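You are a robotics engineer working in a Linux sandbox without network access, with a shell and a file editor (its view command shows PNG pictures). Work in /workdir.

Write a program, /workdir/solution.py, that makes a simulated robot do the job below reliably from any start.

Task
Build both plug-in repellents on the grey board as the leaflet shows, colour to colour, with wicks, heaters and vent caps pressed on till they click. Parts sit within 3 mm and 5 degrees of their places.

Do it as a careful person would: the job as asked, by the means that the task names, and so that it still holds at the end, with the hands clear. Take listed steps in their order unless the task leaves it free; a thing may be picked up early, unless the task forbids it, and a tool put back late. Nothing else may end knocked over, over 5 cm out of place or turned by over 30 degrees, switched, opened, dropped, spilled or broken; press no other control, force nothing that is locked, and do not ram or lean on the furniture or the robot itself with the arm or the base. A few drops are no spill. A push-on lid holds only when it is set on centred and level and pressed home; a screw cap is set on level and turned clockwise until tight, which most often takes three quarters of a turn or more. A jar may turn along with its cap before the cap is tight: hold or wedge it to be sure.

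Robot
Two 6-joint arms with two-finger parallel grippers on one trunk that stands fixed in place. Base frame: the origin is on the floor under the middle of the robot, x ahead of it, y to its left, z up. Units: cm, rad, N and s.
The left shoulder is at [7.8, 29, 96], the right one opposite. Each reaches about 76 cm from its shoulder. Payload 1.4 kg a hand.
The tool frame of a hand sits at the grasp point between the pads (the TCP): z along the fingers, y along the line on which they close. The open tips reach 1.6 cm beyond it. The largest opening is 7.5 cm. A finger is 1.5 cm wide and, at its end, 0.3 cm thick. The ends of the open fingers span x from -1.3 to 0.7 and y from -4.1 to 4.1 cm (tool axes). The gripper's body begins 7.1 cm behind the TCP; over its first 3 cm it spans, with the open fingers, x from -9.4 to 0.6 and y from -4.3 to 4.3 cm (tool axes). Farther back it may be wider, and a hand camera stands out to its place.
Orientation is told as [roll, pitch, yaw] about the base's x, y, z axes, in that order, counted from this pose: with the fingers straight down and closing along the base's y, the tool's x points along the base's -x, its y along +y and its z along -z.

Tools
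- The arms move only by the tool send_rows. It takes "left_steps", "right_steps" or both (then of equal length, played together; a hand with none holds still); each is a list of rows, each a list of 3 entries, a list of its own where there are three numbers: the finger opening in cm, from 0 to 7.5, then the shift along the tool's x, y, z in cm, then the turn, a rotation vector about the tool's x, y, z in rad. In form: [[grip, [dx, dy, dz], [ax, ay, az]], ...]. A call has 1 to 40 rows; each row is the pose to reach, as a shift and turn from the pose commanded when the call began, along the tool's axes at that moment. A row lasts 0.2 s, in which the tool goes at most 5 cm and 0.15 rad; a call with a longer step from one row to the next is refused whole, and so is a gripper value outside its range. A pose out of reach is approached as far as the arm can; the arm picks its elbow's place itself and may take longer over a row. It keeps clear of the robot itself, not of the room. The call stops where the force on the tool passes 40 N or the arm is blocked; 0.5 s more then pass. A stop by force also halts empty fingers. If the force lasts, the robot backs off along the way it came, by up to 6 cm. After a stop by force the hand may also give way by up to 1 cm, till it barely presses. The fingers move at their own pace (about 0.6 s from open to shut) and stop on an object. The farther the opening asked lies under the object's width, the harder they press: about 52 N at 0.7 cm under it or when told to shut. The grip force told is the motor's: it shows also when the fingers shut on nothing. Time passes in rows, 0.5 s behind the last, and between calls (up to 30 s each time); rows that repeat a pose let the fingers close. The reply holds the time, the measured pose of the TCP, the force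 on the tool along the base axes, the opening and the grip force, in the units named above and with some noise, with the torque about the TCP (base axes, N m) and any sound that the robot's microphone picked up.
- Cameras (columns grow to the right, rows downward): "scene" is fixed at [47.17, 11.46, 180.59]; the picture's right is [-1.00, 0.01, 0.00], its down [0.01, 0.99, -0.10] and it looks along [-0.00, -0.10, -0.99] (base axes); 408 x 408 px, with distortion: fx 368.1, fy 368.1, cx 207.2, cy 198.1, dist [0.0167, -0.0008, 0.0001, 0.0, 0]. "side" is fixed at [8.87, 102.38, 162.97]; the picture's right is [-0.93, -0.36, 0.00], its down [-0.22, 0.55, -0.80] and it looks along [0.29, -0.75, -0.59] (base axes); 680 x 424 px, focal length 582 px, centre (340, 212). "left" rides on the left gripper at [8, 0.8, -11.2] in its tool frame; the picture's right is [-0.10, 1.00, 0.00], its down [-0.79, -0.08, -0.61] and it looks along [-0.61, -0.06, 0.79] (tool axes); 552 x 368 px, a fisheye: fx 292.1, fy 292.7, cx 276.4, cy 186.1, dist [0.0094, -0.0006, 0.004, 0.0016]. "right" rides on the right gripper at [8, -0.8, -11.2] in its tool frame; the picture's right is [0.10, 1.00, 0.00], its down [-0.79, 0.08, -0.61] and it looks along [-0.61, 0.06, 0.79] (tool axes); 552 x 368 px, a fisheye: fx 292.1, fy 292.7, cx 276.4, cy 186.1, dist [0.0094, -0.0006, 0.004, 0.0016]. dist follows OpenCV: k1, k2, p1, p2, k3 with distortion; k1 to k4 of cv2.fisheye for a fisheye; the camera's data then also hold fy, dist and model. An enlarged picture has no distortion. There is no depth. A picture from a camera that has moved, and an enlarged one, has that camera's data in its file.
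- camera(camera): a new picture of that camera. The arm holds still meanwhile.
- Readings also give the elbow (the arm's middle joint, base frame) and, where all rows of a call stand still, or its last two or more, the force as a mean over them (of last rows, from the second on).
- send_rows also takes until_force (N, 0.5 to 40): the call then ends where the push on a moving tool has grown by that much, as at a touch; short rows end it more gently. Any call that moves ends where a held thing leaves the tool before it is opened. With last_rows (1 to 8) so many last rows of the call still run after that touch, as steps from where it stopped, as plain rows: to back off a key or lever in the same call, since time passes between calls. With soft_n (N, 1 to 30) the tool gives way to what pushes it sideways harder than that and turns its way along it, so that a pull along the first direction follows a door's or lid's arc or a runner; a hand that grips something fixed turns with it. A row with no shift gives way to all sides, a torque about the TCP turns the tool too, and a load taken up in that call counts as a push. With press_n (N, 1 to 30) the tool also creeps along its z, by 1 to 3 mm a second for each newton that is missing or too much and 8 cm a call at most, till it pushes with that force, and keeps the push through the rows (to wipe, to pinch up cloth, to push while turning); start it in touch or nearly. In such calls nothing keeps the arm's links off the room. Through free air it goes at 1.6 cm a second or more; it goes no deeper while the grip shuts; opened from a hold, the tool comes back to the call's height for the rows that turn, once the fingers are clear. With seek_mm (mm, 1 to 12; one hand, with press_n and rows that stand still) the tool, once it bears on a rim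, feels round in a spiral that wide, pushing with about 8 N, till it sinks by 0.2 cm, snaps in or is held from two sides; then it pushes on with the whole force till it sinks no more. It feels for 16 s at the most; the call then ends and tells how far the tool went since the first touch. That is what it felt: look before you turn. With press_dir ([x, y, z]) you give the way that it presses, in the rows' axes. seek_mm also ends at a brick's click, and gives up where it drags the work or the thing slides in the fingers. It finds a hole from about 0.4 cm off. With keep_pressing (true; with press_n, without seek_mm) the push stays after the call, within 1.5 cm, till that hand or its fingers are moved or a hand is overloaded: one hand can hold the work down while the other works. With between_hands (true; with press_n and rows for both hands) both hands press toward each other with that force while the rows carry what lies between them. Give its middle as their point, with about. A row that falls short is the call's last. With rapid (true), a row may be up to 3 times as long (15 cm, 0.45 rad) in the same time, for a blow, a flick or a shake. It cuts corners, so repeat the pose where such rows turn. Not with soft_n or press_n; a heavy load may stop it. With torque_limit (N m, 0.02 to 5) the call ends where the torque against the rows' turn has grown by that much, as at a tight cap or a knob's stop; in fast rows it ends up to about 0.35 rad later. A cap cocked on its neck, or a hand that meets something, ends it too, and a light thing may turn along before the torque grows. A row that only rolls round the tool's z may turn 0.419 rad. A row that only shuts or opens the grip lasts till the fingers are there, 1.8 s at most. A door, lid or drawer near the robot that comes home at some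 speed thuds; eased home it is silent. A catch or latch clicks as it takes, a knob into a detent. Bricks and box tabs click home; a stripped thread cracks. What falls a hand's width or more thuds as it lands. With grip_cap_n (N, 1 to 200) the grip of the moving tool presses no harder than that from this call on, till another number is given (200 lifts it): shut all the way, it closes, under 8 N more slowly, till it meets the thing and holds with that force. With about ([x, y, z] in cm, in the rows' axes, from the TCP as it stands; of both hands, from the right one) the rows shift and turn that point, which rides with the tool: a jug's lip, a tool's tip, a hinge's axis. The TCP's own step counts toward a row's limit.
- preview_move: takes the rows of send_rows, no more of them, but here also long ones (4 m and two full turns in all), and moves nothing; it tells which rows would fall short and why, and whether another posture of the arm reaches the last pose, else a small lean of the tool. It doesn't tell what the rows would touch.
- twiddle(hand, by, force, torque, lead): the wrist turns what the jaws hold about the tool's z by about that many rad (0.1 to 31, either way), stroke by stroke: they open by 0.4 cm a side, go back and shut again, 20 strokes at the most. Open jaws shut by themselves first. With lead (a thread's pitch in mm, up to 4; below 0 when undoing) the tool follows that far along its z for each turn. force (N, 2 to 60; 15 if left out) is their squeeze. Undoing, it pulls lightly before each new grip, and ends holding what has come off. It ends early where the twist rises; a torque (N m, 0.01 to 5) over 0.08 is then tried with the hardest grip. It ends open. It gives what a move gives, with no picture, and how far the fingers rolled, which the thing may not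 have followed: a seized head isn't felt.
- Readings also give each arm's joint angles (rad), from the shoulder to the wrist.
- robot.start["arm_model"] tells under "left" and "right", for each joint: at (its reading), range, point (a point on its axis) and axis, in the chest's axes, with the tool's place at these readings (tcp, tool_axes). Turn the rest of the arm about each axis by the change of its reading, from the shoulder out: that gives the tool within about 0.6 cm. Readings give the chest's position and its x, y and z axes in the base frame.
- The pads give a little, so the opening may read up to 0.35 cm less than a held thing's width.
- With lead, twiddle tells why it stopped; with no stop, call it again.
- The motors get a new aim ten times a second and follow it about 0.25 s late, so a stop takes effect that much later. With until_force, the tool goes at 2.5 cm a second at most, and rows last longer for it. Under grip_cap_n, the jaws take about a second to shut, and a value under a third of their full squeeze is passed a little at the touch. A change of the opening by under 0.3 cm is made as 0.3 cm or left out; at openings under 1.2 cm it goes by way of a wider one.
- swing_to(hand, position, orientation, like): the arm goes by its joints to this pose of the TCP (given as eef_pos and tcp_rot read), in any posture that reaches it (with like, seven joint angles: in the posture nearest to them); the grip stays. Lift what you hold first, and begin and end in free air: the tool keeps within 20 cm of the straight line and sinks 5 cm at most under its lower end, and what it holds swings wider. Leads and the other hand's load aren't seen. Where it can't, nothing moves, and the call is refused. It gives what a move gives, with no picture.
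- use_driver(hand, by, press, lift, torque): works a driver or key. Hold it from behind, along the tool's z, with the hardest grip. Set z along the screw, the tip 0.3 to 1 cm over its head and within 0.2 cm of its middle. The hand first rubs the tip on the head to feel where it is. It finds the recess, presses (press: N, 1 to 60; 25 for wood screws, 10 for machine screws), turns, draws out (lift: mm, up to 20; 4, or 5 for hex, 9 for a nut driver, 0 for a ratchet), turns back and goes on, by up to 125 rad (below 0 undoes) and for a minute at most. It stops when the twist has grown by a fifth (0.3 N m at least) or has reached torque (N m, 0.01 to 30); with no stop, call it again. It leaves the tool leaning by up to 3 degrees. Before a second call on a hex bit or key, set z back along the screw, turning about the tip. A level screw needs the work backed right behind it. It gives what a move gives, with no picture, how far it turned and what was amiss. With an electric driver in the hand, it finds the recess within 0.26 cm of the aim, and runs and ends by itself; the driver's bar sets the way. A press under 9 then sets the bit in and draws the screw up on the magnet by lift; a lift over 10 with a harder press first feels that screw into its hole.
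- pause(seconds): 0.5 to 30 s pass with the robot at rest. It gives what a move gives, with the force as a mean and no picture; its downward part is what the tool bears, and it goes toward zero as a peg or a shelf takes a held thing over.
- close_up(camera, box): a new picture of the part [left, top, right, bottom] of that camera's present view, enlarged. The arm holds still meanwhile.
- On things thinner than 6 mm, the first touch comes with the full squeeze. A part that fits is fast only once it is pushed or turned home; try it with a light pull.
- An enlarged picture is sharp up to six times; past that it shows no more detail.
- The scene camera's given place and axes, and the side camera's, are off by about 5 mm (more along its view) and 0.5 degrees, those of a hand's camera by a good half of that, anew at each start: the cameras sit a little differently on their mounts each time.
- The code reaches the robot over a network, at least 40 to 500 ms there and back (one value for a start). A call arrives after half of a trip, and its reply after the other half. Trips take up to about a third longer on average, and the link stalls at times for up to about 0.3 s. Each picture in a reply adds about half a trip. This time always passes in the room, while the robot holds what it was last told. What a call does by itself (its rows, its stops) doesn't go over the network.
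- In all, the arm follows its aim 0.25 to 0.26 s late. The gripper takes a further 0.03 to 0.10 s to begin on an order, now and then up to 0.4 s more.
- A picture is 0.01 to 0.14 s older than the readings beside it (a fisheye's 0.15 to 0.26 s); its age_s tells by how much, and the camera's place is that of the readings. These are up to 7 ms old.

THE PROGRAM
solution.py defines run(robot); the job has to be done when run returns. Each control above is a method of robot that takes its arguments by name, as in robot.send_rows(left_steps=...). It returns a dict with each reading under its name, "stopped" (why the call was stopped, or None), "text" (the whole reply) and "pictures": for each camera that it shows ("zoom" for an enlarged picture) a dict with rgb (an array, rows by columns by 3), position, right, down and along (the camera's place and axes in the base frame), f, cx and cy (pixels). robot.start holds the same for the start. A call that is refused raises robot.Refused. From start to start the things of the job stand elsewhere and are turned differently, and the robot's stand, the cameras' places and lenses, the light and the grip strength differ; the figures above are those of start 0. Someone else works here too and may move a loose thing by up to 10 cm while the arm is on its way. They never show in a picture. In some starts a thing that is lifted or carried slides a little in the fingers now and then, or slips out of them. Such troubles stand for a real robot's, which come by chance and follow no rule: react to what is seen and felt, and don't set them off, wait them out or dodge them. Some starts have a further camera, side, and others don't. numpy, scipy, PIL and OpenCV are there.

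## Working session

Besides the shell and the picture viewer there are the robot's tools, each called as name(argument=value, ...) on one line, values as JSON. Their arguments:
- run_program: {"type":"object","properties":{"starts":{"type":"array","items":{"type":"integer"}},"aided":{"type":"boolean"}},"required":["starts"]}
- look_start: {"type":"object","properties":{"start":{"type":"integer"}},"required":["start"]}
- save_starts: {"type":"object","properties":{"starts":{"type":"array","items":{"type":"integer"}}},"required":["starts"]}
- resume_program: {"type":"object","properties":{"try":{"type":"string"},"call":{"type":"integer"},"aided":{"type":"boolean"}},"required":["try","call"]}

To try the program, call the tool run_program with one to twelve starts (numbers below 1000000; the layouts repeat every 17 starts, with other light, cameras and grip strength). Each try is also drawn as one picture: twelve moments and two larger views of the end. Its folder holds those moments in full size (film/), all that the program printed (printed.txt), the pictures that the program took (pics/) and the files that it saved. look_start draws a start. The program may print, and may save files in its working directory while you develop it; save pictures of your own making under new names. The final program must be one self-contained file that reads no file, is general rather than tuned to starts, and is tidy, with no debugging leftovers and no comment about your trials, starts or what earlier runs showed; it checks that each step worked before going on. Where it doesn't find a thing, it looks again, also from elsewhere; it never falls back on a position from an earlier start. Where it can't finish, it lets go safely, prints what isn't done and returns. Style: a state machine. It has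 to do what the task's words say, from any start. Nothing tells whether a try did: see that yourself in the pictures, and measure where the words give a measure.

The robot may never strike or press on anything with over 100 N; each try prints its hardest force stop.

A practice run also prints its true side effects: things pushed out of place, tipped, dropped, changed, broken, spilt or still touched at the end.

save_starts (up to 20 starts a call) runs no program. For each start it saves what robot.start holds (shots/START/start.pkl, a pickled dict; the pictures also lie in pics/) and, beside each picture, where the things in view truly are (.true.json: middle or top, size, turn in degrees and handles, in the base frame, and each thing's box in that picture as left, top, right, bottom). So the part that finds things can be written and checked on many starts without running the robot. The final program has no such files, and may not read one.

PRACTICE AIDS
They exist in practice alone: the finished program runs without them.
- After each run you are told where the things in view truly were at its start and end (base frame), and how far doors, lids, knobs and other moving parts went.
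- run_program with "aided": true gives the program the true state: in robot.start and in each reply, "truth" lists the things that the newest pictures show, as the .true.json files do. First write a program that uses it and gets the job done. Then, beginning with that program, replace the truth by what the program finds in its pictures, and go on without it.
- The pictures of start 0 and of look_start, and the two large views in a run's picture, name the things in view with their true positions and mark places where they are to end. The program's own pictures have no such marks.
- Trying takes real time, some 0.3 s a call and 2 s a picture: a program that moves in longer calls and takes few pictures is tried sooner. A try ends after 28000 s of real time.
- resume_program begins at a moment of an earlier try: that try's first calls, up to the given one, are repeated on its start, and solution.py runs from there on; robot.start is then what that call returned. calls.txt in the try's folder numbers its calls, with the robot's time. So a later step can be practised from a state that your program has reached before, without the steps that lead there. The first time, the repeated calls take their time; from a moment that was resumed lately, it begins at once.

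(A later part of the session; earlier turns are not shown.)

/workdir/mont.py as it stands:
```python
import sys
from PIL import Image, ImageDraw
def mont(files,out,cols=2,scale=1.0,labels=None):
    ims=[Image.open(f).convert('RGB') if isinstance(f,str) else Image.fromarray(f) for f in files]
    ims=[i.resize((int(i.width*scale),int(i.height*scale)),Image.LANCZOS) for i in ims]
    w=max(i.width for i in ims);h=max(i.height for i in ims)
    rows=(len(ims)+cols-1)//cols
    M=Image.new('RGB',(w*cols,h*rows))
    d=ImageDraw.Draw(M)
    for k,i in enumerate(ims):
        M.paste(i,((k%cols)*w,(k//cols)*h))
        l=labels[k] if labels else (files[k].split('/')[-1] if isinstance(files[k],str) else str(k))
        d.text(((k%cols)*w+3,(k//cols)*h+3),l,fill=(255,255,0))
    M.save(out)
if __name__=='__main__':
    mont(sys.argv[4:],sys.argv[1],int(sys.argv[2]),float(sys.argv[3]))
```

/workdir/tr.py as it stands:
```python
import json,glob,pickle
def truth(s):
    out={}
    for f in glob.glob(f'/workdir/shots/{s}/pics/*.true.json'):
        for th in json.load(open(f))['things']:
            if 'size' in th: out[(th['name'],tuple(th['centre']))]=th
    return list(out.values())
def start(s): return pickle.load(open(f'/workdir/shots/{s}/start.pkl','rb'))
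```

```bash
cd /workdir && cat src/h_room.py h_dev.py
```

```text
# ---------------------------------------------------------------- what stands where

LEAST_SCORE = {"board": 0.45, "leaflet": 0.45, "block": 0.5, "heater": 0.45, "cap": 0.5, "bottle": 0.42, "wick": 0.6}
STOCK = [(BOARD, 1), (LEAFLET, 1), (BLOCK, 2), *[(kind, 1) for kind in (*HEATER.values(), *CAP.values())],
         (BOTTLE, 2), (WICK, 2)]


def rests_on(upper, lower):
    return upper.middle[2] > lower.middle[2] + 1 and lower.distance(upper.points).min() < 0.5


def both_ways(kind, frame):
    """The pose, and for a turned part that lies on its side also the pose end for end."""
    return [frame] + ([turned_about(frame, kind.middle, np.pi)] if kind.turned and abs(frame[2, 2]) < 0.5 else [])


class Room:
    """The model of the table and what is on it."""

    def __init__(self, robot):
        self.things, self.spots, self.mounted = [Thing(ROBOT, np.eye(4))], np.zeros((0, 2)), {}
        self.cameras = [FixedCamera(robot, name) for name in ("scene", "side") if name in robot.start["pictures"]]

    def all(self, kind):
        return [thing for thing in self.things if thing.kind is kind]

    def without(self, *left_out):
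        return [thing for thing in self.things if thing not in left_out]

    @property
    def board(self):
        return self.all(BOARD)[0]

    def mount(self, part, frame):
        """Notes that a part sits on the board, and so goes wherever that goes."""
        part.pose, self.mounted[part] = frame, inv(self.board.pose) @ frame

    def loose(self, *left_out):
        return [thing for thing in self.without(*left_out, *self.mounted) if thing.kind not in (ROBOT, LEAFLET)]

    def missing(self):
        return [kind for kind, count in STOCK if len(self.all(kind)) < count]

    def confirm(self, camera, paints, kind, frame, known):
        """Looks closely at a likely pose. Gives the true pose, or None if no such thing is there."""
        if kind is not LEAFLET:
            paints = Paints(camera.look(around(apply(frame, kind.middle), kind.radius + 3.5)), paints.table)
        score, frame = max((paints.polish(kind, start, 2.5, known) for start in both_ways(kind, frame)), key=lambda row: row[0])
        grain = max(kind.radius / 14, 0.3)
        share, frame = refine(paints.view, kind.shape, frame, [thing.body for thing in known], frame,
                              springs((grain, grain, 0.01), (0.001, 0.001, 0.1)), grain * np.array([1.5, 1, 0.6, 0.4]))
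        note("confirm", kind.name, round(score, 2), round(share, 2), apply(frame, kind.middle))  # DEV
        return frame if score > LEAST_SCORE[kind.name] and share > 0.25 else None

    def candidates(self, paints, kind):
        """Lists of (score, pose) for a kind of thing, from its likeliest ways to rest to the less likely ones."""
        if kind.name == "heater":
            yield sorted((paints.polish(kind, block.pose @ spin(Z * angle) @ HEATER_ON_BLOCK, 2, self.things)
                          for block in self.all(BLOCK) for angle in (0, np.pi)), key=lambda row: -row[0])
        yield paints.search(kind, kind.rests[:1], self.things)
        if kind.rests[1:]:
            yield paints.search(kind, kind.rests[1:], self.things)

    def find(self, camera, paints, kind, count):
        """Searches an overview till count things of the kind are known."""
        for found in self.candidates(paints, kind):
            for score, frame in found[:count + 2]:
                vacant = all(thing.distance(apply(frame, kind.cloud)).min() > -1.2 for thing in self.all(kind))
                if score > 0.8 * LEAST_SCORE[kind.name] and vacant:
                    frame = self.confirm(camera, paints, kind, frame, self.things)
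                    self.things += [Thing(kind, frame)] if frame is not None else []
                if len(self.all(kind)) == count:
                    return

    def search(self, camera, paints):
        for kind, count in STOCK:
            if len(self.all(kind)) < count:
                self.find(camera, paints, kind, count)
            if kind is BOARD and self.all(BOARD):
                for part, frame in self.mounted.items():
                    part.pose = self.board.pose @ frame

    def check(self, camera, paints, thing):
        """Follows a known thing that may have shifted a little, and forgets it if it is gone."""
        others = self.without(thing, *[other for other in self.loose() if other.handled and rests_on(other, thing)])
        score, frame = paints.polish(thing.kind, thing.pose, 2.5, others)
        moved = np.linalg.norm(apply(frame, thing.kind.cloud) - thing.points, axis=1).max() > 0.7 + 0.05 * thing.kind.radius
        if score < 0.8 * LEAST_SCORE[thing.kind.name]:
            frame = None
        elif moved or thing.handled:
            frame = self.confirm(camera, paints, thing.kind, frame, others)
        else:
            frame = thing.pose
        note("check", thing.kind.name, round(score, 2), "gone" if frame is None else (frame - thing.pose)[:3, 3])  # DEV
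        if frame is None:
            self.things.remove(thing)
        else:
            thing.pose, thing.handled = frame, False

    def survey(self, held):
        """Brings the model up to date from the fixed cameras."""
        for camera in self.cameras:
            paints = Paints(camera.overview())
            if camera is self.cameras[0]:
                for thing in self.loose(*held):
                    self.check(camera, paints, thing)
                spots = grid(*[np.arange(low, high, 2.5) for low, high in WORK_AREA.T]).reshape(-1, 2)
                self.spots = spots[paints.bare(spots, 5.5)]
            self.search(camera, paints)
            if not self.missing():
                break

    def is_disturbed(self):
        """Whether bare table shows where a loose thing should be."""
        places = np.array([thing.middle[:2] for thing in self.loose()])
        return Paints(self.cameras[0].overview()).bare(places, 1.5).any()

    def is_on_table(self, point):
        return len(self.spots) > 10 and (ConvexHull(self.spots).equations @ [*point[:2], 1]).max() < 1.0

    def free_spots(self, part):
        """Some places, well apart, to set the part down on: roomy, in easy reach and not far from it."""
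        points = on_table(self.spots)
        room = np.min([thing.distance(points + Z * height) for thing in self.without(part) for height in (0.5, 6.0)], axis=0)
        reach = np.min([np.linalg.norm(self.spots - base[:2], axis=1) for base in BASE.values()], axis=0)
        worth = np.minimum(room, 13) - 0.25 * np.abs(reach - 42) - 0.08 * np.linalg.norm(points - part.middle, axis=1)
        spots = []
        for index in np.argsort(-worth):
            if room[index] > part.kind.radius + 1.5 and all(np.linalg.norm(self.spots[index] - spot) > 6 for spot in spots):
                spots.append(self.spots[index])
        return spots[:10]

    def rests(self, part):
        """Poses, with their costs, in which the part can wait for a new grip. A heater stands best on a block."""
        kind, yaws = part.kind, [spin(Z * angle) for angle in np.radians(np.arange(0, 360, 20))]
        is_heater = kind.name == "heater"
        rests = [(pose((*spot, TABLE_Z)) @ yaw @ rest, 1.0 * is_heater + 0.7 * index) for spot in self.free_spots(part)
                 for index, rest in enumerate(kind.rests[:2]) for yaw in (yaws[:1] if is_spinless(kind, rest) else yaws)]
        for block, yaw, x, y in itertools.product(self.all(BLOCK) * is_heater, yaws, (-1, 1), (-6.5, -2, 2, 6.5)):
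            heater = Thing(kind, block.pose @ pose((x, y, BLOCK_TOP)) @ yaw @ pose(-HEATER_WEIGHT))
            if (block.distance(apply(heater.pose, HEATER_PINS)).min() > 0.7
                    and clearances(self.without(part, block), heater.points, 2.0).min() > 1):
                rests.append((heater.pose, 0.0))
        return rests


import pickle, time, os, io
np.set_printoptions(precision=2, suppress=True, linewidth=200)
DEV = dict(n=0, calls=0, clock=0.0, fits=[], job=None, snaps={}, rec=None)
KINDS = [BOARD, BLOCK, LEAFLET, BOTTLE, WICK, ROBOT, *HEATER.values(), *CAP.values()]
class Pk(pickle.Pickler):
    def persistent_id(s, o):
        if isinstance(o, Rec): return 'robot'
        if DEV['rec'] and o is DEV['rec'].Refused: return 'refused'
        if isinstance(o, type) and globals().get(o.__name__) is o and o.__module__.startswith(('<', '__main')): return ('cls', o.__name__)
        if isinstance(o, Kind) and any(o is k for k in KINDS): return KINDS.index(o)
        if isinstance(o, dict) and 'rgb' in o and DEV['rec']:
            for k, v in DEV['rec'].start['pictures'].items():
                if v is o: return ('pic', k)
class Upk(pickle.Unpickler):
    def persistent_load(s, i): return DEV['rec'] if i == 'robot' else DEV['rec'].Refused if i == 'refused' else (globals()[i[1]] if i[0] == 'cls' else dict(DEV['lens'][i[1]])) if isinstance(i, tuple) else KINDS[i]
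    def find_class(s, m, n): return globals()[n] if n in globals() and m not in ('numpy', 'builtins', 'collections') and not m.startswith('numpy') else super().find_class(m, n)
def note(*a):
    line = f"[{DEV['calls']} {DEV['clock']:.0f}s] " + " ".join(str(x) for x in a)
    open('notes.txt', 'a').write(line + "\n")
    if a[0] == 'state' and DEV['job'] is not None:
        b = io.BytesIO()
        try: Pk(b).dump(DEV['job']); DEV['snaps'][DEV['calls']] = (a[1], b.getvalue())
        except Exception as e: print('snap failed', e)
def keep(view, bodies, others, tag):
    im = np.ascontiguousarray(view.rgb.clip(0, 255).astype(np.uint8))
    DEV['n'] += 1; job = DEV['job']
    DEV['fits'].append(dict(n=DEV['n'], tag=tag, jpg=cv2.imencode('.png', im)[1], camera=view.camera.copy(), f=view.f, centre=view.centre, frame=bodies[0][1],
        things=[(t.kind.name, t.kind.paints, t.pose.copy()) for t in job.room.things[1:]], tool=job.arm.tool, gap=job.arm.opening, part=job.room.things.index(job.part)-1 if job.part in job.room.things else None))
    for s, T in bodies:
        e = Edges(view, s, T, others)
        if not len(e): continue
        o, f = find_edges(view, e, 3)
        for p, oo, ff in zip(e.pixels, o, f):
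            cv2.circle(im, tuple((p * 16).astype(int)), 16, (0, 255, 0) if (abs(oo) < 1.5 and ff > 0.3) else (255, 0, 0), -1, cv2.LINE_AA, 4)
    cv2.imwrite(f"fit{DEV['calls']:03d}_{DEV['n']:03d}_{tag}.jpg", im[..., ::-1])
class Rec:
    def __init__(s, r): s.r = r; s.start = r.start; s.Refused = r.Refused
    def __getattr__(s, n):
        def f(**k):
            o = getattr(s.r, n)(**k)
            DEV['calls'] += 1
            DEV['clock'] = o.get('clock', DEV['clock'])
            if n not in ('camera', 'close_up', 'preview_move'):
                for h in HANDS:
                    if h + '_steps' in k or n == 'pause':
                        rows = k.get(h + '_steps', [[0, [0] * 3, [0] * 3]])
                        extra = {a: b for a, b in o.items() if not a.startswith(('left_', 'right_', 'chest', 'left joints', 'right joints')) and a not in ('text', 'clock', 'pictures') and b is not None}
                        open('log.txt', 'a').write(f"[{DEV['calls']} {DEV['clock']:.1f}] {h[0]} n{len(rows)} g{rows[-1][0]:.1f} {np.array(rows[-1][1])} {np.array(rows[-1][2])} { {a: np.round(b, 2).tolist() for a, b in k.items() if 'steps' not in a} } -> "
                            f"{np.array(o[h + '_eef_pos'])} q{np.array(o[h + '_joint angles'])} F{np.array(o.get(h + '_mean force', o[h + '_wrist_force']))} gap {o[h + '_finger_gap']} {o[h + '_grip_force']} {extra}\n")
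            if o.get('heard'): note('  HEARD', o['heard'])
            return o
        return f
def restore(robot, folder, call):
    rec = DEV['rec'] = Rec(robot)
    data = pickle.load(open(f'/workdir/runs/{folder}/snaps.pkl', 'rb')); DEV['lens'] = data['lens']
    state, blob = data['snaps'][call]; DEV['calls'] = call
    DEV['job'] = Upk(io.BytesIO(blob)).load()
    return DEV['job'], state
def run(robot):
    try:
        if RESUME:
            job, state = restore(robot, *RESUME)
            if 'experiment' in globals(): experiment(job, state)
            else: job.run(getattr(job, state))
        else:
            DEV['rec'] = Rec(robot); DEV['lens'] = robot.start['pictures']
            job = DEV['job'] = Job(DEV['rec'])
            job.run(job.survey)
    finally:
        pickle.dump(DEV['fits'], open('fits.pkl', 'wb')); pickle.dump(dict(snaps=DEV['snaps'], lens=DEV.get('lens')), open('snaps.pkl', 'wb'))
```

```bash
cd /workdir && cat src/i_job.py
```

```text
# ---------------------------------------------------------------- the job

STEPS = {"bottle": {colour: BOTTLE for colour in SIDES}, "wick": {colour: WICK for colour in SIDES},
         "heater": HEATER, "cap": CAP}
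PRESS_FORCES, MOST_PRESSES, MOST_EFFORT = (17, 28, 36), 4, 22


def fit(view, kind, frame, others, reach, stiffness):
    """Finds a thing within reach (cm) of its expected pose in a close view. Gives the share that fits, and the pose."""
    ray, grain, best = apply(frame, kind.middle) - view.camera[:3, 3], 0.15 + 0.03 * kind.radius, (0.0, frame)
    for farther, yaw in ((0, 0), (0.07, 0), (-0.07, 0), (0, 0.1), (0, -0.1), (0, 0.22), (0, -0.22))[:7 if reach > 2 else 3]:
        start = turned_about(shifted(frame, farther * ray), kind.middle, yaw)
        start = slide(view, kind.shape, start, others, reach, grain)[1]
        result = refine(view, kind.shape, start, others, frame, stiffness, grain * np.array([2, 1.4, 1, 0.6, 0.3, 0.15]))
        best = max(best, result, key=lambda row: row[0])
        if best[0] > 0.62:
            break
    keep(view, [(kind.shape, best[1])], others, kind.name)  # DEV
    return best


def aligned(kind, frame, goal):
    """The goal pose; for a turned part, spun about its axis to lie nearest to frame."""
    if not kind.turned:
        return goal
    relative = inv(goal) @ frame
    return goal @ spin(Z * math.atan2(relative[1, 0] - relative[0, 1], relative[0, 0] + relative[1, 1]))


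def misfit(part, seat):
    """How far the part strays sideways from over its seat at the most, and how high over it it is."""
    off = inv(aligned(part.kind, part.pose, seat)) @ part.pose
    return np.linalg.norm((apply(off, part.kind.cloud) - part.kind.cloud)[:, :2], axis=1).max(), off[2, 3]


class Job:
    """The state machine. Each state is a method that gives the next state."""

    def __init__(self, robot):
        self.room, self.arms = Room(robot), [Arm(robot, hand) for hand in HANDS]
        self.failures = Trouble, robot.Refused, np.linalg.LinAlgError
        self.arm = self.part = self.place = self.move = None
        self.built, self.presses, self.unheard, self.effort = {}, [], [], 0

    def run(self, state):
        while state:
            note("state", state.__name__)  # DEV
            try:
                state = state()
            except self.failures as trouble:
                print("Trouble:", trouble)
                note("TROUBLE", trouble)  # DEV
                self.effort += 2
                state = self.recover if self.effort < MOST_EFFORT + 8 else self.give_up

    @property
    def way(self):
        return SEATS[self.place[0]]

    def seat(self, name, colour):
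        """Where a part belongs. A wick goes by its bottle, which has some play in its ring."""
        seat = self.room.board.pose @ pose((SIDES[colour], RING_Y, SEATS[name].height))
        if name == "wick":
            seat[:2, 3] = apply(self.built["bottle", colour].pose, Z * 5)[:2]
        return seat

    def take_arm(self, arm):
        for other in self.arms:
            if other is not arm:
                other.park(self.room.things)
        self.arm = arm

    # ------------------------------------------------------------ seeing with the hand's camera

    def bodies_near(self, left_out):
        tool = self.arm.tool[:3, 3]
        return [self.arm.fingers] + [thing.body for thing in self.room.without(left_out)
                                     if np.linalg.norm(thing.middle - tool) < 32]

    def sight(self, thing, reach):
        """Corrects the arm's place by a thing that it sees."""
        arm, kind = self.arm, thing.kind
        if not arm.calibrated and arm.opening > 2.5 and not arm.part:
            arm.calibrate()
        view = arm.look(np.vstack([thing.points, around(thing.middle, kind.radius * 0.6 + reach)]))
        fits = [fit(view, kind, frame, self.bodies_near(thing), reach, springs(1.5, 0.06))
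                for frame in both_ways(kind, thing.pose)[:2 if reach > 2 else 1]]
        share, seen = max(fits, key=lambda row: row[0])
        offset = apply(seen, kind.middle) - thing.middle
        note("sight", kind.name, [round(row[0], 2) for row in fits], offset, np.degrees(turn_of(seen @ inv(thing.pose))))  # DEV
        if share < 0.42 or share > fits[0][0] + 0.1 or (np.linalg.norm(offset) > 2.5 and not thing.doubted):
            thing.handled = thing.doubted = True
            raise Trouble(f"the {kind.name} is not where it was")
        if thing is not self.room.board:
            thing.pose = turned_about(thing.pose, kind.middle, turn_of(fits[0][1] @ inv(thing.pose))[2])
        arm.believe(thing.pose @ inv(fits[0][1]) @ arm.tool)
        note("  arm", arm.hand, arm.shift, np.degrees(turn_of(arm.twist)), "q", arm.joints(arm.tool)[0])  # DEV

    def sight_held(self, support=None):
        """Finds how the part sits in the fingers and, in the same picture, where the part that takes it stands."""
        arm, part = self.arm, self.part
        view = arm.look(np.vstack([around(part.middle, part.kind.radius + 0.8), (support or part).points]))
        share, seen = fit(view, part.kind, part.pose, self.bodies_near(part), 1.2,
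                          springs((0.4, 0.04, 0.4), (0.02, 0.12, 0.03), arm.tool[:3, :3]))
        note("held", round(share, 2), (apply(seen, part.kind.middle) - part.middle) @ arm.tool[:3, :3], np.degrees(turn_of(seen @ inv(part.pose)) @ arm.tool[:3, :3]))  # DEV
        if share > 0.38:
            arm.grip = arm.grip._replace(tool=inv(seen) @ arm.tool)
            arm.take_along()
        if support:
            share, seen = fit(view, support.kind, support.pose, self.bodies_near(support), 0.5, springs((0.1, 0.1, 0.01), 0.002))
            note("support", round(share, 2), (seen - support.pose)[:3, 3])  # DEV
            if share > 0.45:
                self.room.mount(support, seen)

    def sight_seated(self, reach):
        """Gives the height over its seat of the part that was put there, unless it has gone astray."""
        part, seat = self.part, self.seat(*self.place)
        self.sight(self.room.board, reach)
        view = self.arm.look(around(part.middle, part.kind.radius + 1.2))
        share, seen = fit(view, part.kind, part.pose, self.bodies_near(part), 1.2, springs((0.2, 0.2, 0.6), 0.06))
        if share > 0.38:
            self.room.mount(part, seen)
        stray, height = misfit(part, seat)
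        note("seated", round(share, 2), (inv(seat) @ part.pose)[:3, 3], np.degrees(turn_of(inv(aligned(part.kind, part.pose, seat)) @ part.pose)), round(stray, 2))  # DEV
        if not self.arm.clicked and (share < 0.38 or stray > 0.75 or height > self.way.engaged + 0.2):
            self.unseat()
        return height

    def unseat(self):
        del self.room.mounted[self.part]
        raise Trouble(f"the {self.place[0]} does not sit on its place")

    # ------------------------------------------------------------ states: finding and choosing

    def survey(self):
        self.take_arm(None)
        self.room.survey([arm.part for arm in self.arms])
        return self.look_around if self.room.missing() else self.choose

    def look_around(self):
        """Searches with the hands' cameras for what the fixed ones don't show."""
        for arm, bearing in itertools.product(self.arms, (0.6, 0.0, -0.6)):
            if self.room.missing() and not any(other.part for other in self.arms):
                self.take_arm(arm)
                heading, arm.gap = OUTWARD[arm.hand] * bearing, 7.5
                arm.travel(self.room.things, pose(BASE[arm.hand] + turn(Z * heading) @ (34, 0, 2), hand_axes(heading, 0.0)))
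                self.room.search(arm, Paints(arm.overview()))
        return self.choose

    def glance(self):
        return self.survey if self.room.is_disturbed() else self.choose

    def choose(self):
        """Takes the next step of the leaflet, with the part and seat that suit each other best."""
        room, self.effort = self.room, self.effort + 1
        steps = [(name, colour) for name in STEPS for colour in SIDES if (name, colour) not in self.built]
        if not steps or self.effort > MOST_EFFORT or not room.all(BOARD):
            return self.finish
        if self.part in room.mounted and self.place in steps:
            return self.press
        if any(arm.part for arm in self.arms):
            return self.replan
        options = [(plan_move(room.things, self.arms, part, self.seat(*place), room.rests(part)), part, place)
                   for place in steps if place[0] == steps[0][0]
                   for part in room.all(STEPS[place[0]][place[1]]) if part not in room.mounted]
        if not options:
            raise Trouble(f"no {steps[0][0]} is in sight")

        def total(option):
            move, part, place = option
            rest = [other.cost if other else 100 for other, thing, seat in options if thing is not part and seat != place]
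            return min(rest, default=0) + (1.01 * move.cost - 0.5 * (move.arm is self.arm) if move else 101)

        self.move, self.part, self.place = min(options, key=total)
        note("choose", self.place, self.part.middle, [row[0] and round(float(row[0].cost), 1) for row in options], self.move and (self.move.arm.hand, self.move.grip.width, self.move.seated))  # DEV
        self.presses = []
        return self.fetch if self.move else self.drag

    def replan(self, direct=True):
        """Finds a new way on for the part that is in the hand."""
        arm = next(arm for arm in self.arms if arm.part)
        self.effort += 1
        self.take_arm(arm)
        move = plan_move(self.room.things, self.arms, self.part, self.seat(*self.place), self.room.rests(self.part),
                         (arm, arm.grip), direct and self.effort < MOST_EFFORT)
        self.move = (move or self.move._replace(goal=self.move.start, seated=False))._replace(start=self.move.start)
        return self.carry

    # ------------------------------------------------------------ states: moving a part

    def hover(self, aim, height, gap):
        """Brings the hand over the tool pose that aim gives for the part as it is seen. Gives that pose."""
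        arm = self.arm
        arm.gap = gap
        arm.travel(self.room.things, backed(aim(), height))
        for reach in (3.5, 1.0, 1.0):
            self.sight(self.part, reach)
            tool = aim()
            above = backed(tool, arm.tool[2, 3] - tool[2, 3])
            if distance_between(above, arm.tool) < 1.0 and angle_between(above, arm.tool) < 0.06:
                break
            arm.line(backed(tool, height - 1))
        return tool

    def drag(self):
        part = self.part
        drag = plan_drag(self.room.things, self.arms, part, self.room.is_on_table)
        if drag is None:
            raise Trouble(f"the {part.kind.name} is out of reach")
        arm = drag.arm
        self.take_arm(arm)
        tool = self.hover(lambda: tip_pose(top_of(part), drag.tool[:3, :3]), 4.0, 3.0)
        arm.gap, part.handled = 0.0, True
        arm.line(shifted(tool, Z * 2.0))
        arm.settle(shifted(tool, Z * 0.5), 0.15)
        arm.touch(4, [arm.tool] * 6)
        note("on top", arm.tool[:3, 3] - tool[:3, 3], arm.force)  # DEV
        arm.touch(4, [shifted(arm.tool, drag.shift * part) for part in np.linspace(0.05, 1, 20)])
        arm.line(shifted(arm.tool, Z * 4.0))
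        part.pose = shifted(part.pose, (arm.tool - tool)[:3, 3] * [1, 1, 0])
        return self.survey

    def fetch(self):
        part, move, arm = self.part, self.move, self.move.arm
        self.take_arm(arm)
        part.pose = move.start
        tool = self.hover(lambda: part.pose @ move.grip.tool, HOVER, move.grip.gap)
        if not is_usable(self.room.things, arm, tool, move.grip.gap):
            return self.choose
        arm.line(backed(tool, 3.5), backed(tool, 1.0))
        for _ in range(3):
            stopped = arm.line(tool, pace=0.5, until_force=15)
            if distance_between(tool, arm.tool) < 0.2:
                break
        note("down", stopped, arm.tool[:3, 3] - tool[:3, 3], arm.force)  # DEV
        if distance_between(tool, arm.tool) > 0.6:
            part.handled = True
            raise Trouble(f"the fingers don't get down to the {part.kind.name}")
        arm.grasp(part, move.grip)
        arm.line(shifted(arm.tool, Z * HOVER), pace=1.2)
        return self.carry

    def carry(self):
        arm, move = self.arm, self.move
        arm.travel(self.room.things, shifted(move.goal, Z * (self.way.clear if move.seated else HOVER)) @ arm.grip.tool)
        return self.insert if move.seated else self.set_down

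    def set_down(self):
        arm, part, goal = self.arm, self.part, self.move.goal
        for block in self.room.all(BLOCK):
            if rests_on(Thing(part.kind, goal), block):
                on_block = inv(block.pose) @ goal
                self.sight(block, 3.0)
                goal = block.pose @ on_block
        self.sight_held()
        tool = aligned(part.kind, part.pose, goal) @ arm.grip.tool
        arm.line(shifted(tool, Z * 3.0), shifted(tool, Z * 1.5))
        arm.touch(3, [shifted(tool, Z * (arm.tool - tool)[2, 3])] * 10)
        note("set down", arm.tool[:3, 3] - tool[:3, 3], arm.force)  # DEV
        arm.believe(shifted(arm.tool, Z * np.clip((tool - arm.tool)[2, 3], -1.5, 1.5)))
        arm.let_go(arm.grip.gap)
        part.pose = shifted(goal, (part.pose - goal)[:3, 3] * [1, 1, 0])
        arm.line(backed(arm.tool, HOVER))
        return self.survey if any(thing.doubted and thing.handled for thing in self.room.things) else self.choose

    def line_up(self):
        """Brings the held part to just over its seat. Gives the tool pose that has it home, if that can be had."""
        arm, part, way = self.arm, self.part, self.way
        for attempt in range(7):
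            self.sight(self.room.board, 0.8 if attempt else 3.0)
            self.sight_held(self.built["bottle", self.place[1]] if part.kind is WICK else None)
            seat = self.seat(*self.place)
            stray, height = misfit(part, seat)
            tool = aligned(part.kind, part.pose, seat) @ arm.grip.tool
            note("align", (inv(seat) @ part.pose)[:3, 3], round(stray, 2))  # DEV
            if height < way.mouth + 0.5 and stray < 0.11 + 0.03 * attempt:
                return shifted(arm.tool, -Z * height)
            if not is_usable(self.room.without(part), arm, shifted(tool, Z * way.lowest), arm.grip.gap):
                return None
            lower = shifted(tool, Z * (way.mouth if stray < 1.5 else way.clear))
            if height > way.mouth + 0.5:
                arm.line(shifted(tool, Z * height), lower)
            arm.settle(lower, 0.08, 2)
        raise Trouble(f"the {part.kind.name} does not line up with its place")

    def insert(self):
        arm, part, way = self.arm, self.part, self.way
        arm.clicked = False
        for force in (8, 12, 16):
            home = self.line_up()
            if home is None:
                return self.replan
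            stopped = arm.line(shifted(home, Z * (way.lowest or -0.2)), pace=0.45, until_force=force)
            note("lowered", stopped, arm.tool[:3, 3] - home[:3, 3], arm.force)  # DEV
            if force > 8 and (arm.tool - home)[2, 3] > way.engaged:
                arm.send([arm.tool] * 4, press_n=8, press_dir=(-arm.read[2, :3]).tolist(), seek_mm=4)
                note("sought", arm.tool[:3, 3] - home[:3, 3], arm.force, arm.reply["stopped"])  # DEV
            if (arm.tool - home)[2, 3] < way.engaged or arm.clicked:
                arm.let_go(arm.grip.gap)
                self.room.mount(part, aligned(part.kind, part.pose, self.seat(*self.place)))
                arm.line(backed(arm.tool, 4.0))
                return self.verify if arm.clicked or part.kind is BOTTLE else self.press
            arm.line(shifted(home, Z * way.mouth))
        raise Trouble(f"the {part.kind.name} does not go in")

    # ------------------------------------------------------------ states: pressing home and checking

    def press(self):
        part, way = self.part, self.way
        arm, tool = plan_press(self.room.things, self.arms, part, self.arm, self.presses)
        if arm is None:
            raise Trouble(f"the {part.kind.name} can't be pressed home")
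        self.take_arm(arm)
        arm.gap, arm.clicked = max(way.press_gap, 2.8), False
        arm.travel(self.room.things, shifted(tool, Z * 3.8))
        if part.kind is BOTTLE:
            return self.verify
        for reach in (3.0, 0.8):
            height = self.sight_seated(reach)
            tool = tip_pose(apply(part.pose, way.press_point), tool[:3, :3])
            stray = np.linalg.norm((tool - arm.tool)[:2, 3])
            arm.line(shifted(tool, Z * 2.8))
            if stray < 1.0:
                break
        self.presses.append(tool)
        arm.settle(shifted(tool, Z * 1.1), 0.12, 2)
        arm.set_gap(way.press_gap)
        if part.kind is WICK and (height > 0.35 or self.presses[1:]):
            arm.step([pose(Y * shift) for shift in (0.25, 0.5, 0.5, 0, -0.5, -0.5, 0, 0.5, 0.5, 0, -0.5, -0.5, 0)])
        arm.line(shifted(tool, Z * 0.3), pace=0.5)
        arm.touch(6, [arm.tool] * 6)
        note("touch", arm.tool[:3, 3] - tool[:3, 3], arm.force, arm.tool[:3, 3])  # DEV
        arm.push(lowest_tip(tool[:3, :3]), PRESS_FORCES)
        note("eased", arm.tool[:3, 3] - tool[:3, 3], arm.force)  # DEV
        arm.gap = 2.8
        arm.line(shifted(arm.tool, Z * 1.0), shifted(arm.tool, Z * 4.0))
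        return self.verify

    def verify(self):
        part, seat = self.part, self.seat(*self.place)
        height = self.sight_seated(1.5)
        if part.kind is BOTTLE:
            if height > 0.35:
                self.unseat()
        elif not self.arm.clicked:
            if len(self.presses) < MOST_PRESSES:
                return self.press
            if height > 0.3:
                self.unseat()
            self.unheard.append(self.place)
        if part.kind is BOTTLE:
            seat[:2, 3] = part.middle[:2]
        self.room.mount(part, seat)
        self.built[self.place], self.effort = part, 0
        return self.glance

    # ------------------------------------------------------------ states: trouble and the end

    def recover(self):
        """Gets the hand clear. What it still holds is put aside; then the table is looked at anew."""
        arm = self.arm
        if arm and not arm.parked:
            if arm.part and arm.opening < 0.25:
                arm.part = None
            arm.line(shifted(arm.tool, Z * 3.5) if arm.part else backed(arm.tool, 3.5))
            if arm.part:
                self.part.doubted = True
                return self.replan(direct=False)
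        return self.survey

    def give_up(self):
        """Lowers whatever is still held till it rests, and lets go of it."""
        for arm in self.arms:
            with contextlib.suppress(*self.failures):
                if arm.part:
                    arm.touch(3, [arm.tool] * 25)
                    arm.let_go(arm.grip.gap)
                    arm.line(backed(arm.tool, HOVER))
        return self.finish

    def finish(self):
        for arm in self.arms:
            with contextlib.suppress(*self.failures):
                arm.park(self.room.things)
        undone = [f"{colour} {name}" for name in STEPS for colour in SIDES if (name, colour) not in self.built]
        print("Not done: " + ", ".join(undone) if undone else "Both repellents are built.")
        for name, colour in self.unheard:
            print(f"The {colour} {name} sits on its place, but was not heard to click.")


def run(robot):
    job = Job(robot)
    job.run(job.survey)
```

```bash
cd /workdir; ls runs; ls runs/017*; cat lay.py p1.py p2.py dv.py
```

```text
002_start0
003_start10
004_start0
006_start1
006_start18
006_start35
007_start1
008_start1
008_start18
009_start102
009_start103
009_start104
009_start109
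009_start110
009_start112
010_start1
010_start2
011_start2
012_start1
013_start1
013_start18
013_start35
013_start52
014_start2
015_start2
016_start4
016_start6
017_start4
017_start6
runs/017_start4:
calls.txt
film
film.png
fit017_001_bottle.jpg
fit023_002_board.jpg
fit024_003_bottle.jpg
fit028_004_board.jpg
fit029_005_bottle.jpg
fit033_006_board.jpg
fit034_007_bottle.jpg
fit039_008_bottle.jpg
fit045_009_board.jpg
fit046_010_bottle.jpg
fit050_011_board.jpg
fit051_012_bottle.jpg
fit054_013_board.jpg
fit055_014_bottle.jpg
fit057_015_board.jpg
fit058_016_bottle.jpg
fit061_017_board.jpg
fit062_018_bottle.jpg
fit067_019_board.jpg
fit068_020_bottle.jpg
fit072_021_wick.jpg
fit072_022_wick.jpg
fit079_023_board.jpg
fit080_024_wick.jpg
fit080_025_bottle.jpg
fit084_026_board.jpg
fit085_027_wick.jpg
fit085_028_bottle.jpg
fit088_029_board.jpg
fit089_030_wick.jpg
fit089_031_bottle.jpg
fit091_032_board.jpg
fit092_033_wick.jpg
fit092_034_bottle.jpg
fit097_035_board.jpg
fit098_036_wick.jpg
fit110_037_board.jpg
fit111_038_wick.jpg
fit113_039_board.jpg
fit114_040_wick.jpg
fit127_041_board.jpg
fit128_042_wick.jpg
fit130_043_board.jpg
fit131_044_wick.jpg
fit142_045_board.jpg
fit143_046_wick.jpg
fit147_047_wick.jpg
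fit147_048_wick.jpg
fit153_049_board.jpg
fit154_050_wick.jpg
fit154_051_bottle.jpg
fit157_052_board.jpg
fit158_053_wick.jpg
fit158_054_bottle.jpg
fit160_055_board.jpg
fit161_056_wick.jpg
fit161_057_bottle.jpg
fit166_058_board.jpg
fit167_059_wick.jpg
fit180_060_board.jpg
fit181_061_wick.jpg
fit183_062_board.jpg
fit184_063_wick.jpg
fit196_064_board.jpg
fit197_065_wick.jpg
fit200_066_heater.jpg
fit206_067_board.jpg
fit207_068_heater.jpg
fit211_069_board.jpg
fit212_070_heater.jpg
fit215_071_board.jpg
fit216_072_heater.jpg
fit219_073_board.jpg
fit220_074_heater.jpg
fit225_075_board.jpg
fit226_076_heater.jpg
fit237_077_board.jpg
fit238_078_heater.jpg
fit242_079_heater.jpg
fit244_080_heater.jpg
fit250_081_board.jpg
fit251_082_heater.jpg
fit255_083_board.jpg
fit256_084_heater.jpg
fit261_085_board.jpg
fit262_086_heater.jpg
fit273_087_board.jpg
fit274_088_heater.jpg
fit277_089_cap.jpg
fit283_090_board.jpg
fit284_091_cap.jpg
fit288_092_board.jpg
fit289_093_cap.jpg
fit292_094_board.jpg
fit293_095_cap.jpg
fit296_096_board.jpg
fit297_097_cap.jpg
fit302_098_board.jpg
fit303_099_cap.jpg
fit313_100_board.jpg
fit314_101_cap.jpg
fit318_102_cap.jpg
fit324_103_board.jpg
fit325_104_cap.jpg
fit329_105_board.jpg
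fit330_106_cap.jpg
fit333_107_board.jpg
fit334_108_cap.jpg
fit336_109_board.jpg
fit337_110_cap.jpg
fit340_111_board.jpg
fit341_112_cap.jpg
fit344_113_board.jpg
fit345_114_cap.jpg
fit348_115_board.jpg
fit349_116_cap.jpg
fit355_117_board.jpg
fit356_118_cap.jpg
fit366_119_board.jpg
fit367_120_cap.jpg
fits.pkl
log.txt
notes.txt
pics
printed.txt
snaps.pkl
solution.py

runs/017_start6:
calls.txt
film
film.png
fit017_001_bottle.jpg
fit019_002_bottle.jpg
fit025_003_board.jpg
fit026_004_bottle.jpg
fit030_005_board.jpg
fit031_006_bottle.jpg
fit035_007_board.jpg
fit036_008_bottle.jpg
fit041_009_bottle.jpg
fit047_010_board.jpg
fit048_011_bottle.jpg
fit052_012_board.jpg
fit053_013_bottle.jpg
fit055_014_board.jpg
fit056_015_bottle.jpg
fit061_016_board.jpg
fit062_017_bottle.jpg
fit065_018_wick.jpg
fit065_019_wick.jpg
fit071_020_wick.jpg
fit077_021_wick.jpg
fit077_022_wick.jpg
fit083_023_board.jpg
fit084_024_wick.jpg
fit084_025_bottle.jpg
fit087_026_board.jpg
fit088_027_wick.jpg
fit088_028_bottle.jpg
fit094_029_board.jpg
fit095_030_wick.jpg
fit106_031_board.jpg
fit107_032_wick.jpg
fit110_033_wick.jpg
fit110_034_wick.jpg
fit116_035_board.jpg
fit117_036_wick.jpg
fit117_037_bottle.jpg
fit121_038_board.jpg
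fit122_039_wick.jpg
fit122_040_bottle.jpg
fit125_041_board.jpg
fit126_042_wick.jpg
fit126_043_bottle.jpg
fit131_044_board.jpg
fit132_045_wick.jpg
fit145_046_board.jpg
fit146_047_wick.jpg
fit148_048_board.jpg
fit149_049_wick.jpg
fit160_050_board.jpg
fit161_051_wick.jpg
fit164_052_heater.jpg
fit170_053_board.jpg
fit171_054_heater.jpg
fit174_055_board.jpg
fit175_056_heater.jpg
fit180_057_board.jpg
fit181_058_heater.jpg
fit192_059_board.jpg
fit193_060_heater.jpg
fit196_061_heater.jpg
fit202_062_board.jpg
fit203_063_heater.jpg
fit207_064_board.jpg
fit208_065_heater.jpg
fit211_066_board.jpg
fit212_067_heater.jpg
fit214_068_board.jpg
fit215_069_heater.jpg
fit220_070_board.jpg
fit221_071_heater.jpg
fit232_072_board.jpg
fit233_073_heater.jpg
fit236_074_cap.jpg
fit242_075_board.jpg
fit243_076_cap.jpg
fit247_077_board.jpg
fit248_078_cap.jpg
fit251_079_board.jpg
fit252_080_cap.jpg
fit255_081_board.jpg
fit256_082_cap.jpg
fit259_083_board.jpg
fit260_084_cap.jpg
fit263_085_board.jpg
fit264_086_cap.jpg
fit269_087_board.jpg
fit270_088_cap.jpg
fit281_089_board.jpg
fit282_090_cap.jpg
fit285_091_cap.jpg
fit291_092_board.jpg
fit292_093_cap.jpg
fit295_094_board.jpg
fit296_095_cap.jpg
fit299_096_board.jpg
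fit300_097_cap.jpg
fit303_098_board.jpg
fit304_099_cap.jpg
fit307_100_board.jpg
fit308_101_cap.jpg
fit313_102_board.jpg
fit314_103_cap.jpg
fit324_104_board.jpg
fit325_105_cap.jpg
fits.pkl
log.txt
notes.txt
pics
printed.txt
snaps.pkl
solution.py
from dv import *
def make():
    out={}
    for s in range(17):
        k=[0,1,36,3,4,5,6,7,8,9,10,45,12,13,14,15,16][s]
        T=from_truth(tr.truth(k)); T=[t for t in T if t.kind is not BLOCK]
        T+=[Thing(BLOCK,t.pose@inv(HEATER_ON_BLOCK)) for t in T if t.kind.name=='heater']
        if not any(t.kind is LEAFLET for t in T):
            P=Paints(View(tr.start(k)['pictures']['scene'])); T.append(Thing(LEAFLET,P.search(LEAFLET,LEAFLET.rests,[t for t in T if t.kind is BOARD])[0][1]))
        for t in T:
            if t.kind is WICK:
                sc=np.zeros(4)
                for j in range(s,1100,17):
                    if os.path.exists(f'shots/{j}'):
                        for c in ('scene','side'):
                            if c in tr.start(j)['pictures']:
                                P=Paints(View(tr.start(j)['pictures'][c])); sc+=[max(P.match(WICK,[turned_about(t.pose,WICK.middle,a*np.pi/2)],2.0,[o for o in T if o is not t])[0]-0.4,0) for a in range(4)]
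                print('   wick',t.middle,sc)
                if sc.argmax()%2 and sc.max()>0.2: t.pose=turned_about(t.pose,WICK.middle,sc.argmax()*np.pi/2); print('   TURNED')
        spots=grid(*[np.arange(low, high, 2.5) for low, high in WORK_AREA.T]).reshape(-1,2); ok=np.zeros(len(spots),bool)
        for j in range(s,1100,17):
            if os.path.exists(f'shots/{j}'):
                for c in ('scene','side'):
                    if c in tr.start(j)['pictures']: ok|=Paints(View(tr.start(j)['pictures'][c])).bare(spots,5.5)
        out[s]=([(t.kind.name,t.kind.paints,t.pose) for t in T],spots[ok]); print(s,len(T),ok.sum())
    pickle.dump(out,open('v/layouts.pkl','wb'))
def kind_of(n,p): return dict(board=BOARD,block=BLOCK,leaflet=LEAFLET,bottle=BOTTLE,wick=WICK).get(n) or (HEATER if n=='heater' else CAP)[p[0]]
def layout(s):
    T,spots=pickle.load(open('v/layouts.pkl','rb'))[s]
    class R: start=tr.start(s)
    room=Room(R); room.things+=[Thing(kind_of(n,p),P) for n,p,P in T]; room.spots=spots
    return room
if __name__=='__main__': make()
from lay import *
ARMS=[Limb(h) for h in HANDS]
def polar(hand, tool):
    x, y, _ = tool[:3, 3] - BASE[hand]
    bank, pitch, heading = Rotation.from_matrix(tool[:3, :3] @ np.diag([-1.0, 1.0, -1.0])).as_euler("xyz")
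    bearing = math.atan2(y, x)
    return np.array([bearing, math.hypot(x, y), tool[2, 3], math.remainder(heading - bearing, 2 * np.pi), -pitch, bank])
def desc(arm,T):
    p=polar(arm.hand,T); q,m=arm.joints(T); return f"r{p[1]:.0f} h{np.degrees(p[3]):.0f} t{np.degrees(p[4]):.0f} b{np.degrees(p[5]):.0f} m{m:.2f}"
if __name__=='__main__':
  only=os.environ.get('ONLY')
  for s in [int(a) for a in sys.argv[1:]]:
    room=layout(s); board=room.all(BOARD)[0]; print('layout',s)
    for name,kinds in STEPS.items():
        done=[]
        for n in range(2):
            seats={c:board.pose@pose((SIDES[c],RING_Y,SEATS[name].height)) for c in SIDES if c not in done}
            opts=[(plan_move(room.things,ARMS,p,seats[c],room.rests(p)),p,c) for c in seats for p in room.all(kinds[c]) if p not in done]
            opts=[(m.cost if m else 1e3,m,p,c) for m,p,c in opts]
            _,m,part,colour=min(opts,key=lambda o:1.01*o[0]+min([k for k,_,p,c in opts if p is not o[2] and c!=o[3]],default=0))
            done+=[part,colour]; seat=seats[colour]
            line=f'  {name} {colour[0]}:'; cost=m.cost if m else 99
            for k in range(4):
                t0=time.time(); m=plan_move(room.things,ARMS,part,seat,room.rests(part))
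                if m is None:
                    line+=f' NONE r{min(np.linalg.norm((part.middle-b)[:2]) for b in BASE.values()):.0f}'; cost=99
                    d=plan_drag(room.things,ARMS,part,room.is_on_table)
                    if d is None: break
                    line+=f' drag c{d.cost:.1f} {desc(d.arm,d.tool)} q{d.arm.joints(d.tool)[0].round(2)} {d.shift.round(1)} {time.time()-t0:.0f}s'; part.pose=shifted(part.pose,d.shift); continue
                a,b=m.start@m.grip.tool,m.goal@m.grip.tool
                w=plan_way([t for t in room.things if t is not part],m.arm,m.arm.joints(shifted(a,Z*HOVER))[0],m.arm.joints(shifted(b,Z*(SEATS[name].clear if m.seated else HOVER)))[0],m.grip.width,apply(inv(m.grip.tool),part.kind.cloud))
                line+=f' [{m.arm.hand[0]} c{m.cost:.1f} w{m.grip.width} {desc(m.arm,a)} > {desc(m.arm,b)} way {"NONE" if w is None else len(way_through(m.arm.hand,w))}]'
                if w is None: cost=99
                part.pose=m.goal
                if m.seated: break
            part.pose=seat
            if name!='bottle':
                h,T=plan_press(room.things,ARMS,part,m and m.arm,[]); line+=' press '+(f'{h.hand[0]} {desc(h,T)}' if h else 'NONE')
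                if not h: cost=99
            if not only or cost>float(only): print(line,flush=True)
from p1 import *
def why(room,part,widths=None,top=6):
    kind=part.kind; frame=part.pose
    frames=np.array([frame@spin(Z*a) for a in (np.radians(np.arange(0,360,5)) if kind.turned else [0.])])
    rows=[]
    for g in kind.grips:
        if widths and g.width not in widths: continue
        tools=frames@g.tool
        for arm in ARMS:
            m=arm.joints(tools)[1]
            for T,mm in zip(tools[(m>0.03)&is_steep(tools)],m[(m>0.03)&is_steep(tools)]):
                way=np.stack([backed(T,p*HOVER) for p in (0,.25,.6,1)])
                e,r=(x.min() for x in hand_room(room.things,arm,way,g.gap))
                who=[]
                if min(e,r)>0.2:
                    e0,r0=(x.min() for x in hand_room([],arm,way,g.gap)); who=[f'table {e0:.1f} {r0:.1f}']
                    for t in room.things:
                        e1,r1=(x.min() for x in hand_room([t],arm,way,g.gap))
                        if (e1<e0 and e1<1.2) or (r1<r0 and r1<1.2): who.append(f'{t.kind.name} {e1:.1f} {r1:.1f}')
                rows.append((min(e,r),f'w{g.width} {desc(arm,T)} ends {e:.2f} rest {r:.2f} {who}'))
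    print(kind.name,part.middle,len(rows))
    for r in sorted(rows,key=lambda r:-r[0])[:top]: print('   ',r[1])
if __name__=='__main__':
    print([(w,sum(g.width==w for g in HEATER['blue'].grips)) for w in (3.48,5.0,3.0)], [g.width for g in WICK.grips].count(1.3), [g.width for g in BOTTLE.grips].count(1.6))
    for s,k in ((8,HEATER['orange']),(10,HEATER['orange']),(11,HEATER['orange'])):
        room=layout(s); room.things=[t for t in room.things if t.kind not in (BOTTLE,WICK)]
        why(room,room.all(k)[0],top=4)
    for s in (5,8,11):
        room=layout(s); room.things=[t for t in room.things if t.kind not in (BOTTLE,)]
        for w in room.all(WICK): why(room,w,top=3)
import sys,pickle,time,glob,os
for f in sorted(glob.glob('/workdir/src/*.py')): exec(compile(open(f).read(),f,'exec'))
from mont import mont
def note(*a): pass
def keep(*a): pass
import tr
np.set_printoptions(precision=3,suppress=True,linewidth=170)
def draw(view,bodies,others=(),k=1,img=None,col=(0,255,0)):
    im=np.ascontiguousarray(view.rgb.clip(0,255).astype(np.uint8)) if img is None else img
    if img is None and k!=1: im=cv2.resize(im,None,fx=k,fy=k,interpolation=cv2.INTER_CUBIC)
    for s,T in bodies:
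        e=Edges(view,s,T,others)
        if not len(e): continue
        o,f=find_edges(view,e,3)
        for p,oo,ff in zip(e.pixels,o,f):
            c=col if (abs(oo)<1.5 and ff>0.3) else (255,0,0)
            cv2.circle(im,tuple((((p+0.5)*k-0.5)*16).astype(int)),14,c,-1,cv2.LINE_AA,4)
    return im
def yawp(x,y,z,deg): return pose((x,y,z),turn(Z*np.radians(deg)))
def from_truth(ths):
    out=[]
    for t in ths:
        n=t['name']; x,y,z=t['centre']; P=yawp(x,y,74,t.get('yaw',0)); c='orange' if 'orange' in n else 'blue'
        if n=='repellent board': out.append(Thing(BOARD,P))
        elif n=='parts block': out.append(Thing(BLOCK,P))
        elif n=='refill bottle': out.append(Thing(BOTTLE,P))
        elif n=='wick plug': out.append(Thing(WICK,P@spin(Z*np.pi)@WICK.rests[0]))
        elif 'heater' in n: out.append(Thing(HEATER[c],P@pose((0,-2.2,4.7))))
        elif 'vent cap' in n: out.append(Thing(CAP[c],P))
        elif n=='leaflet' and y>-40: out.append(Thing(LEAFLET,P@pose((0,-9.65,0))@LEAFLET.rests[0]))
    return out
```

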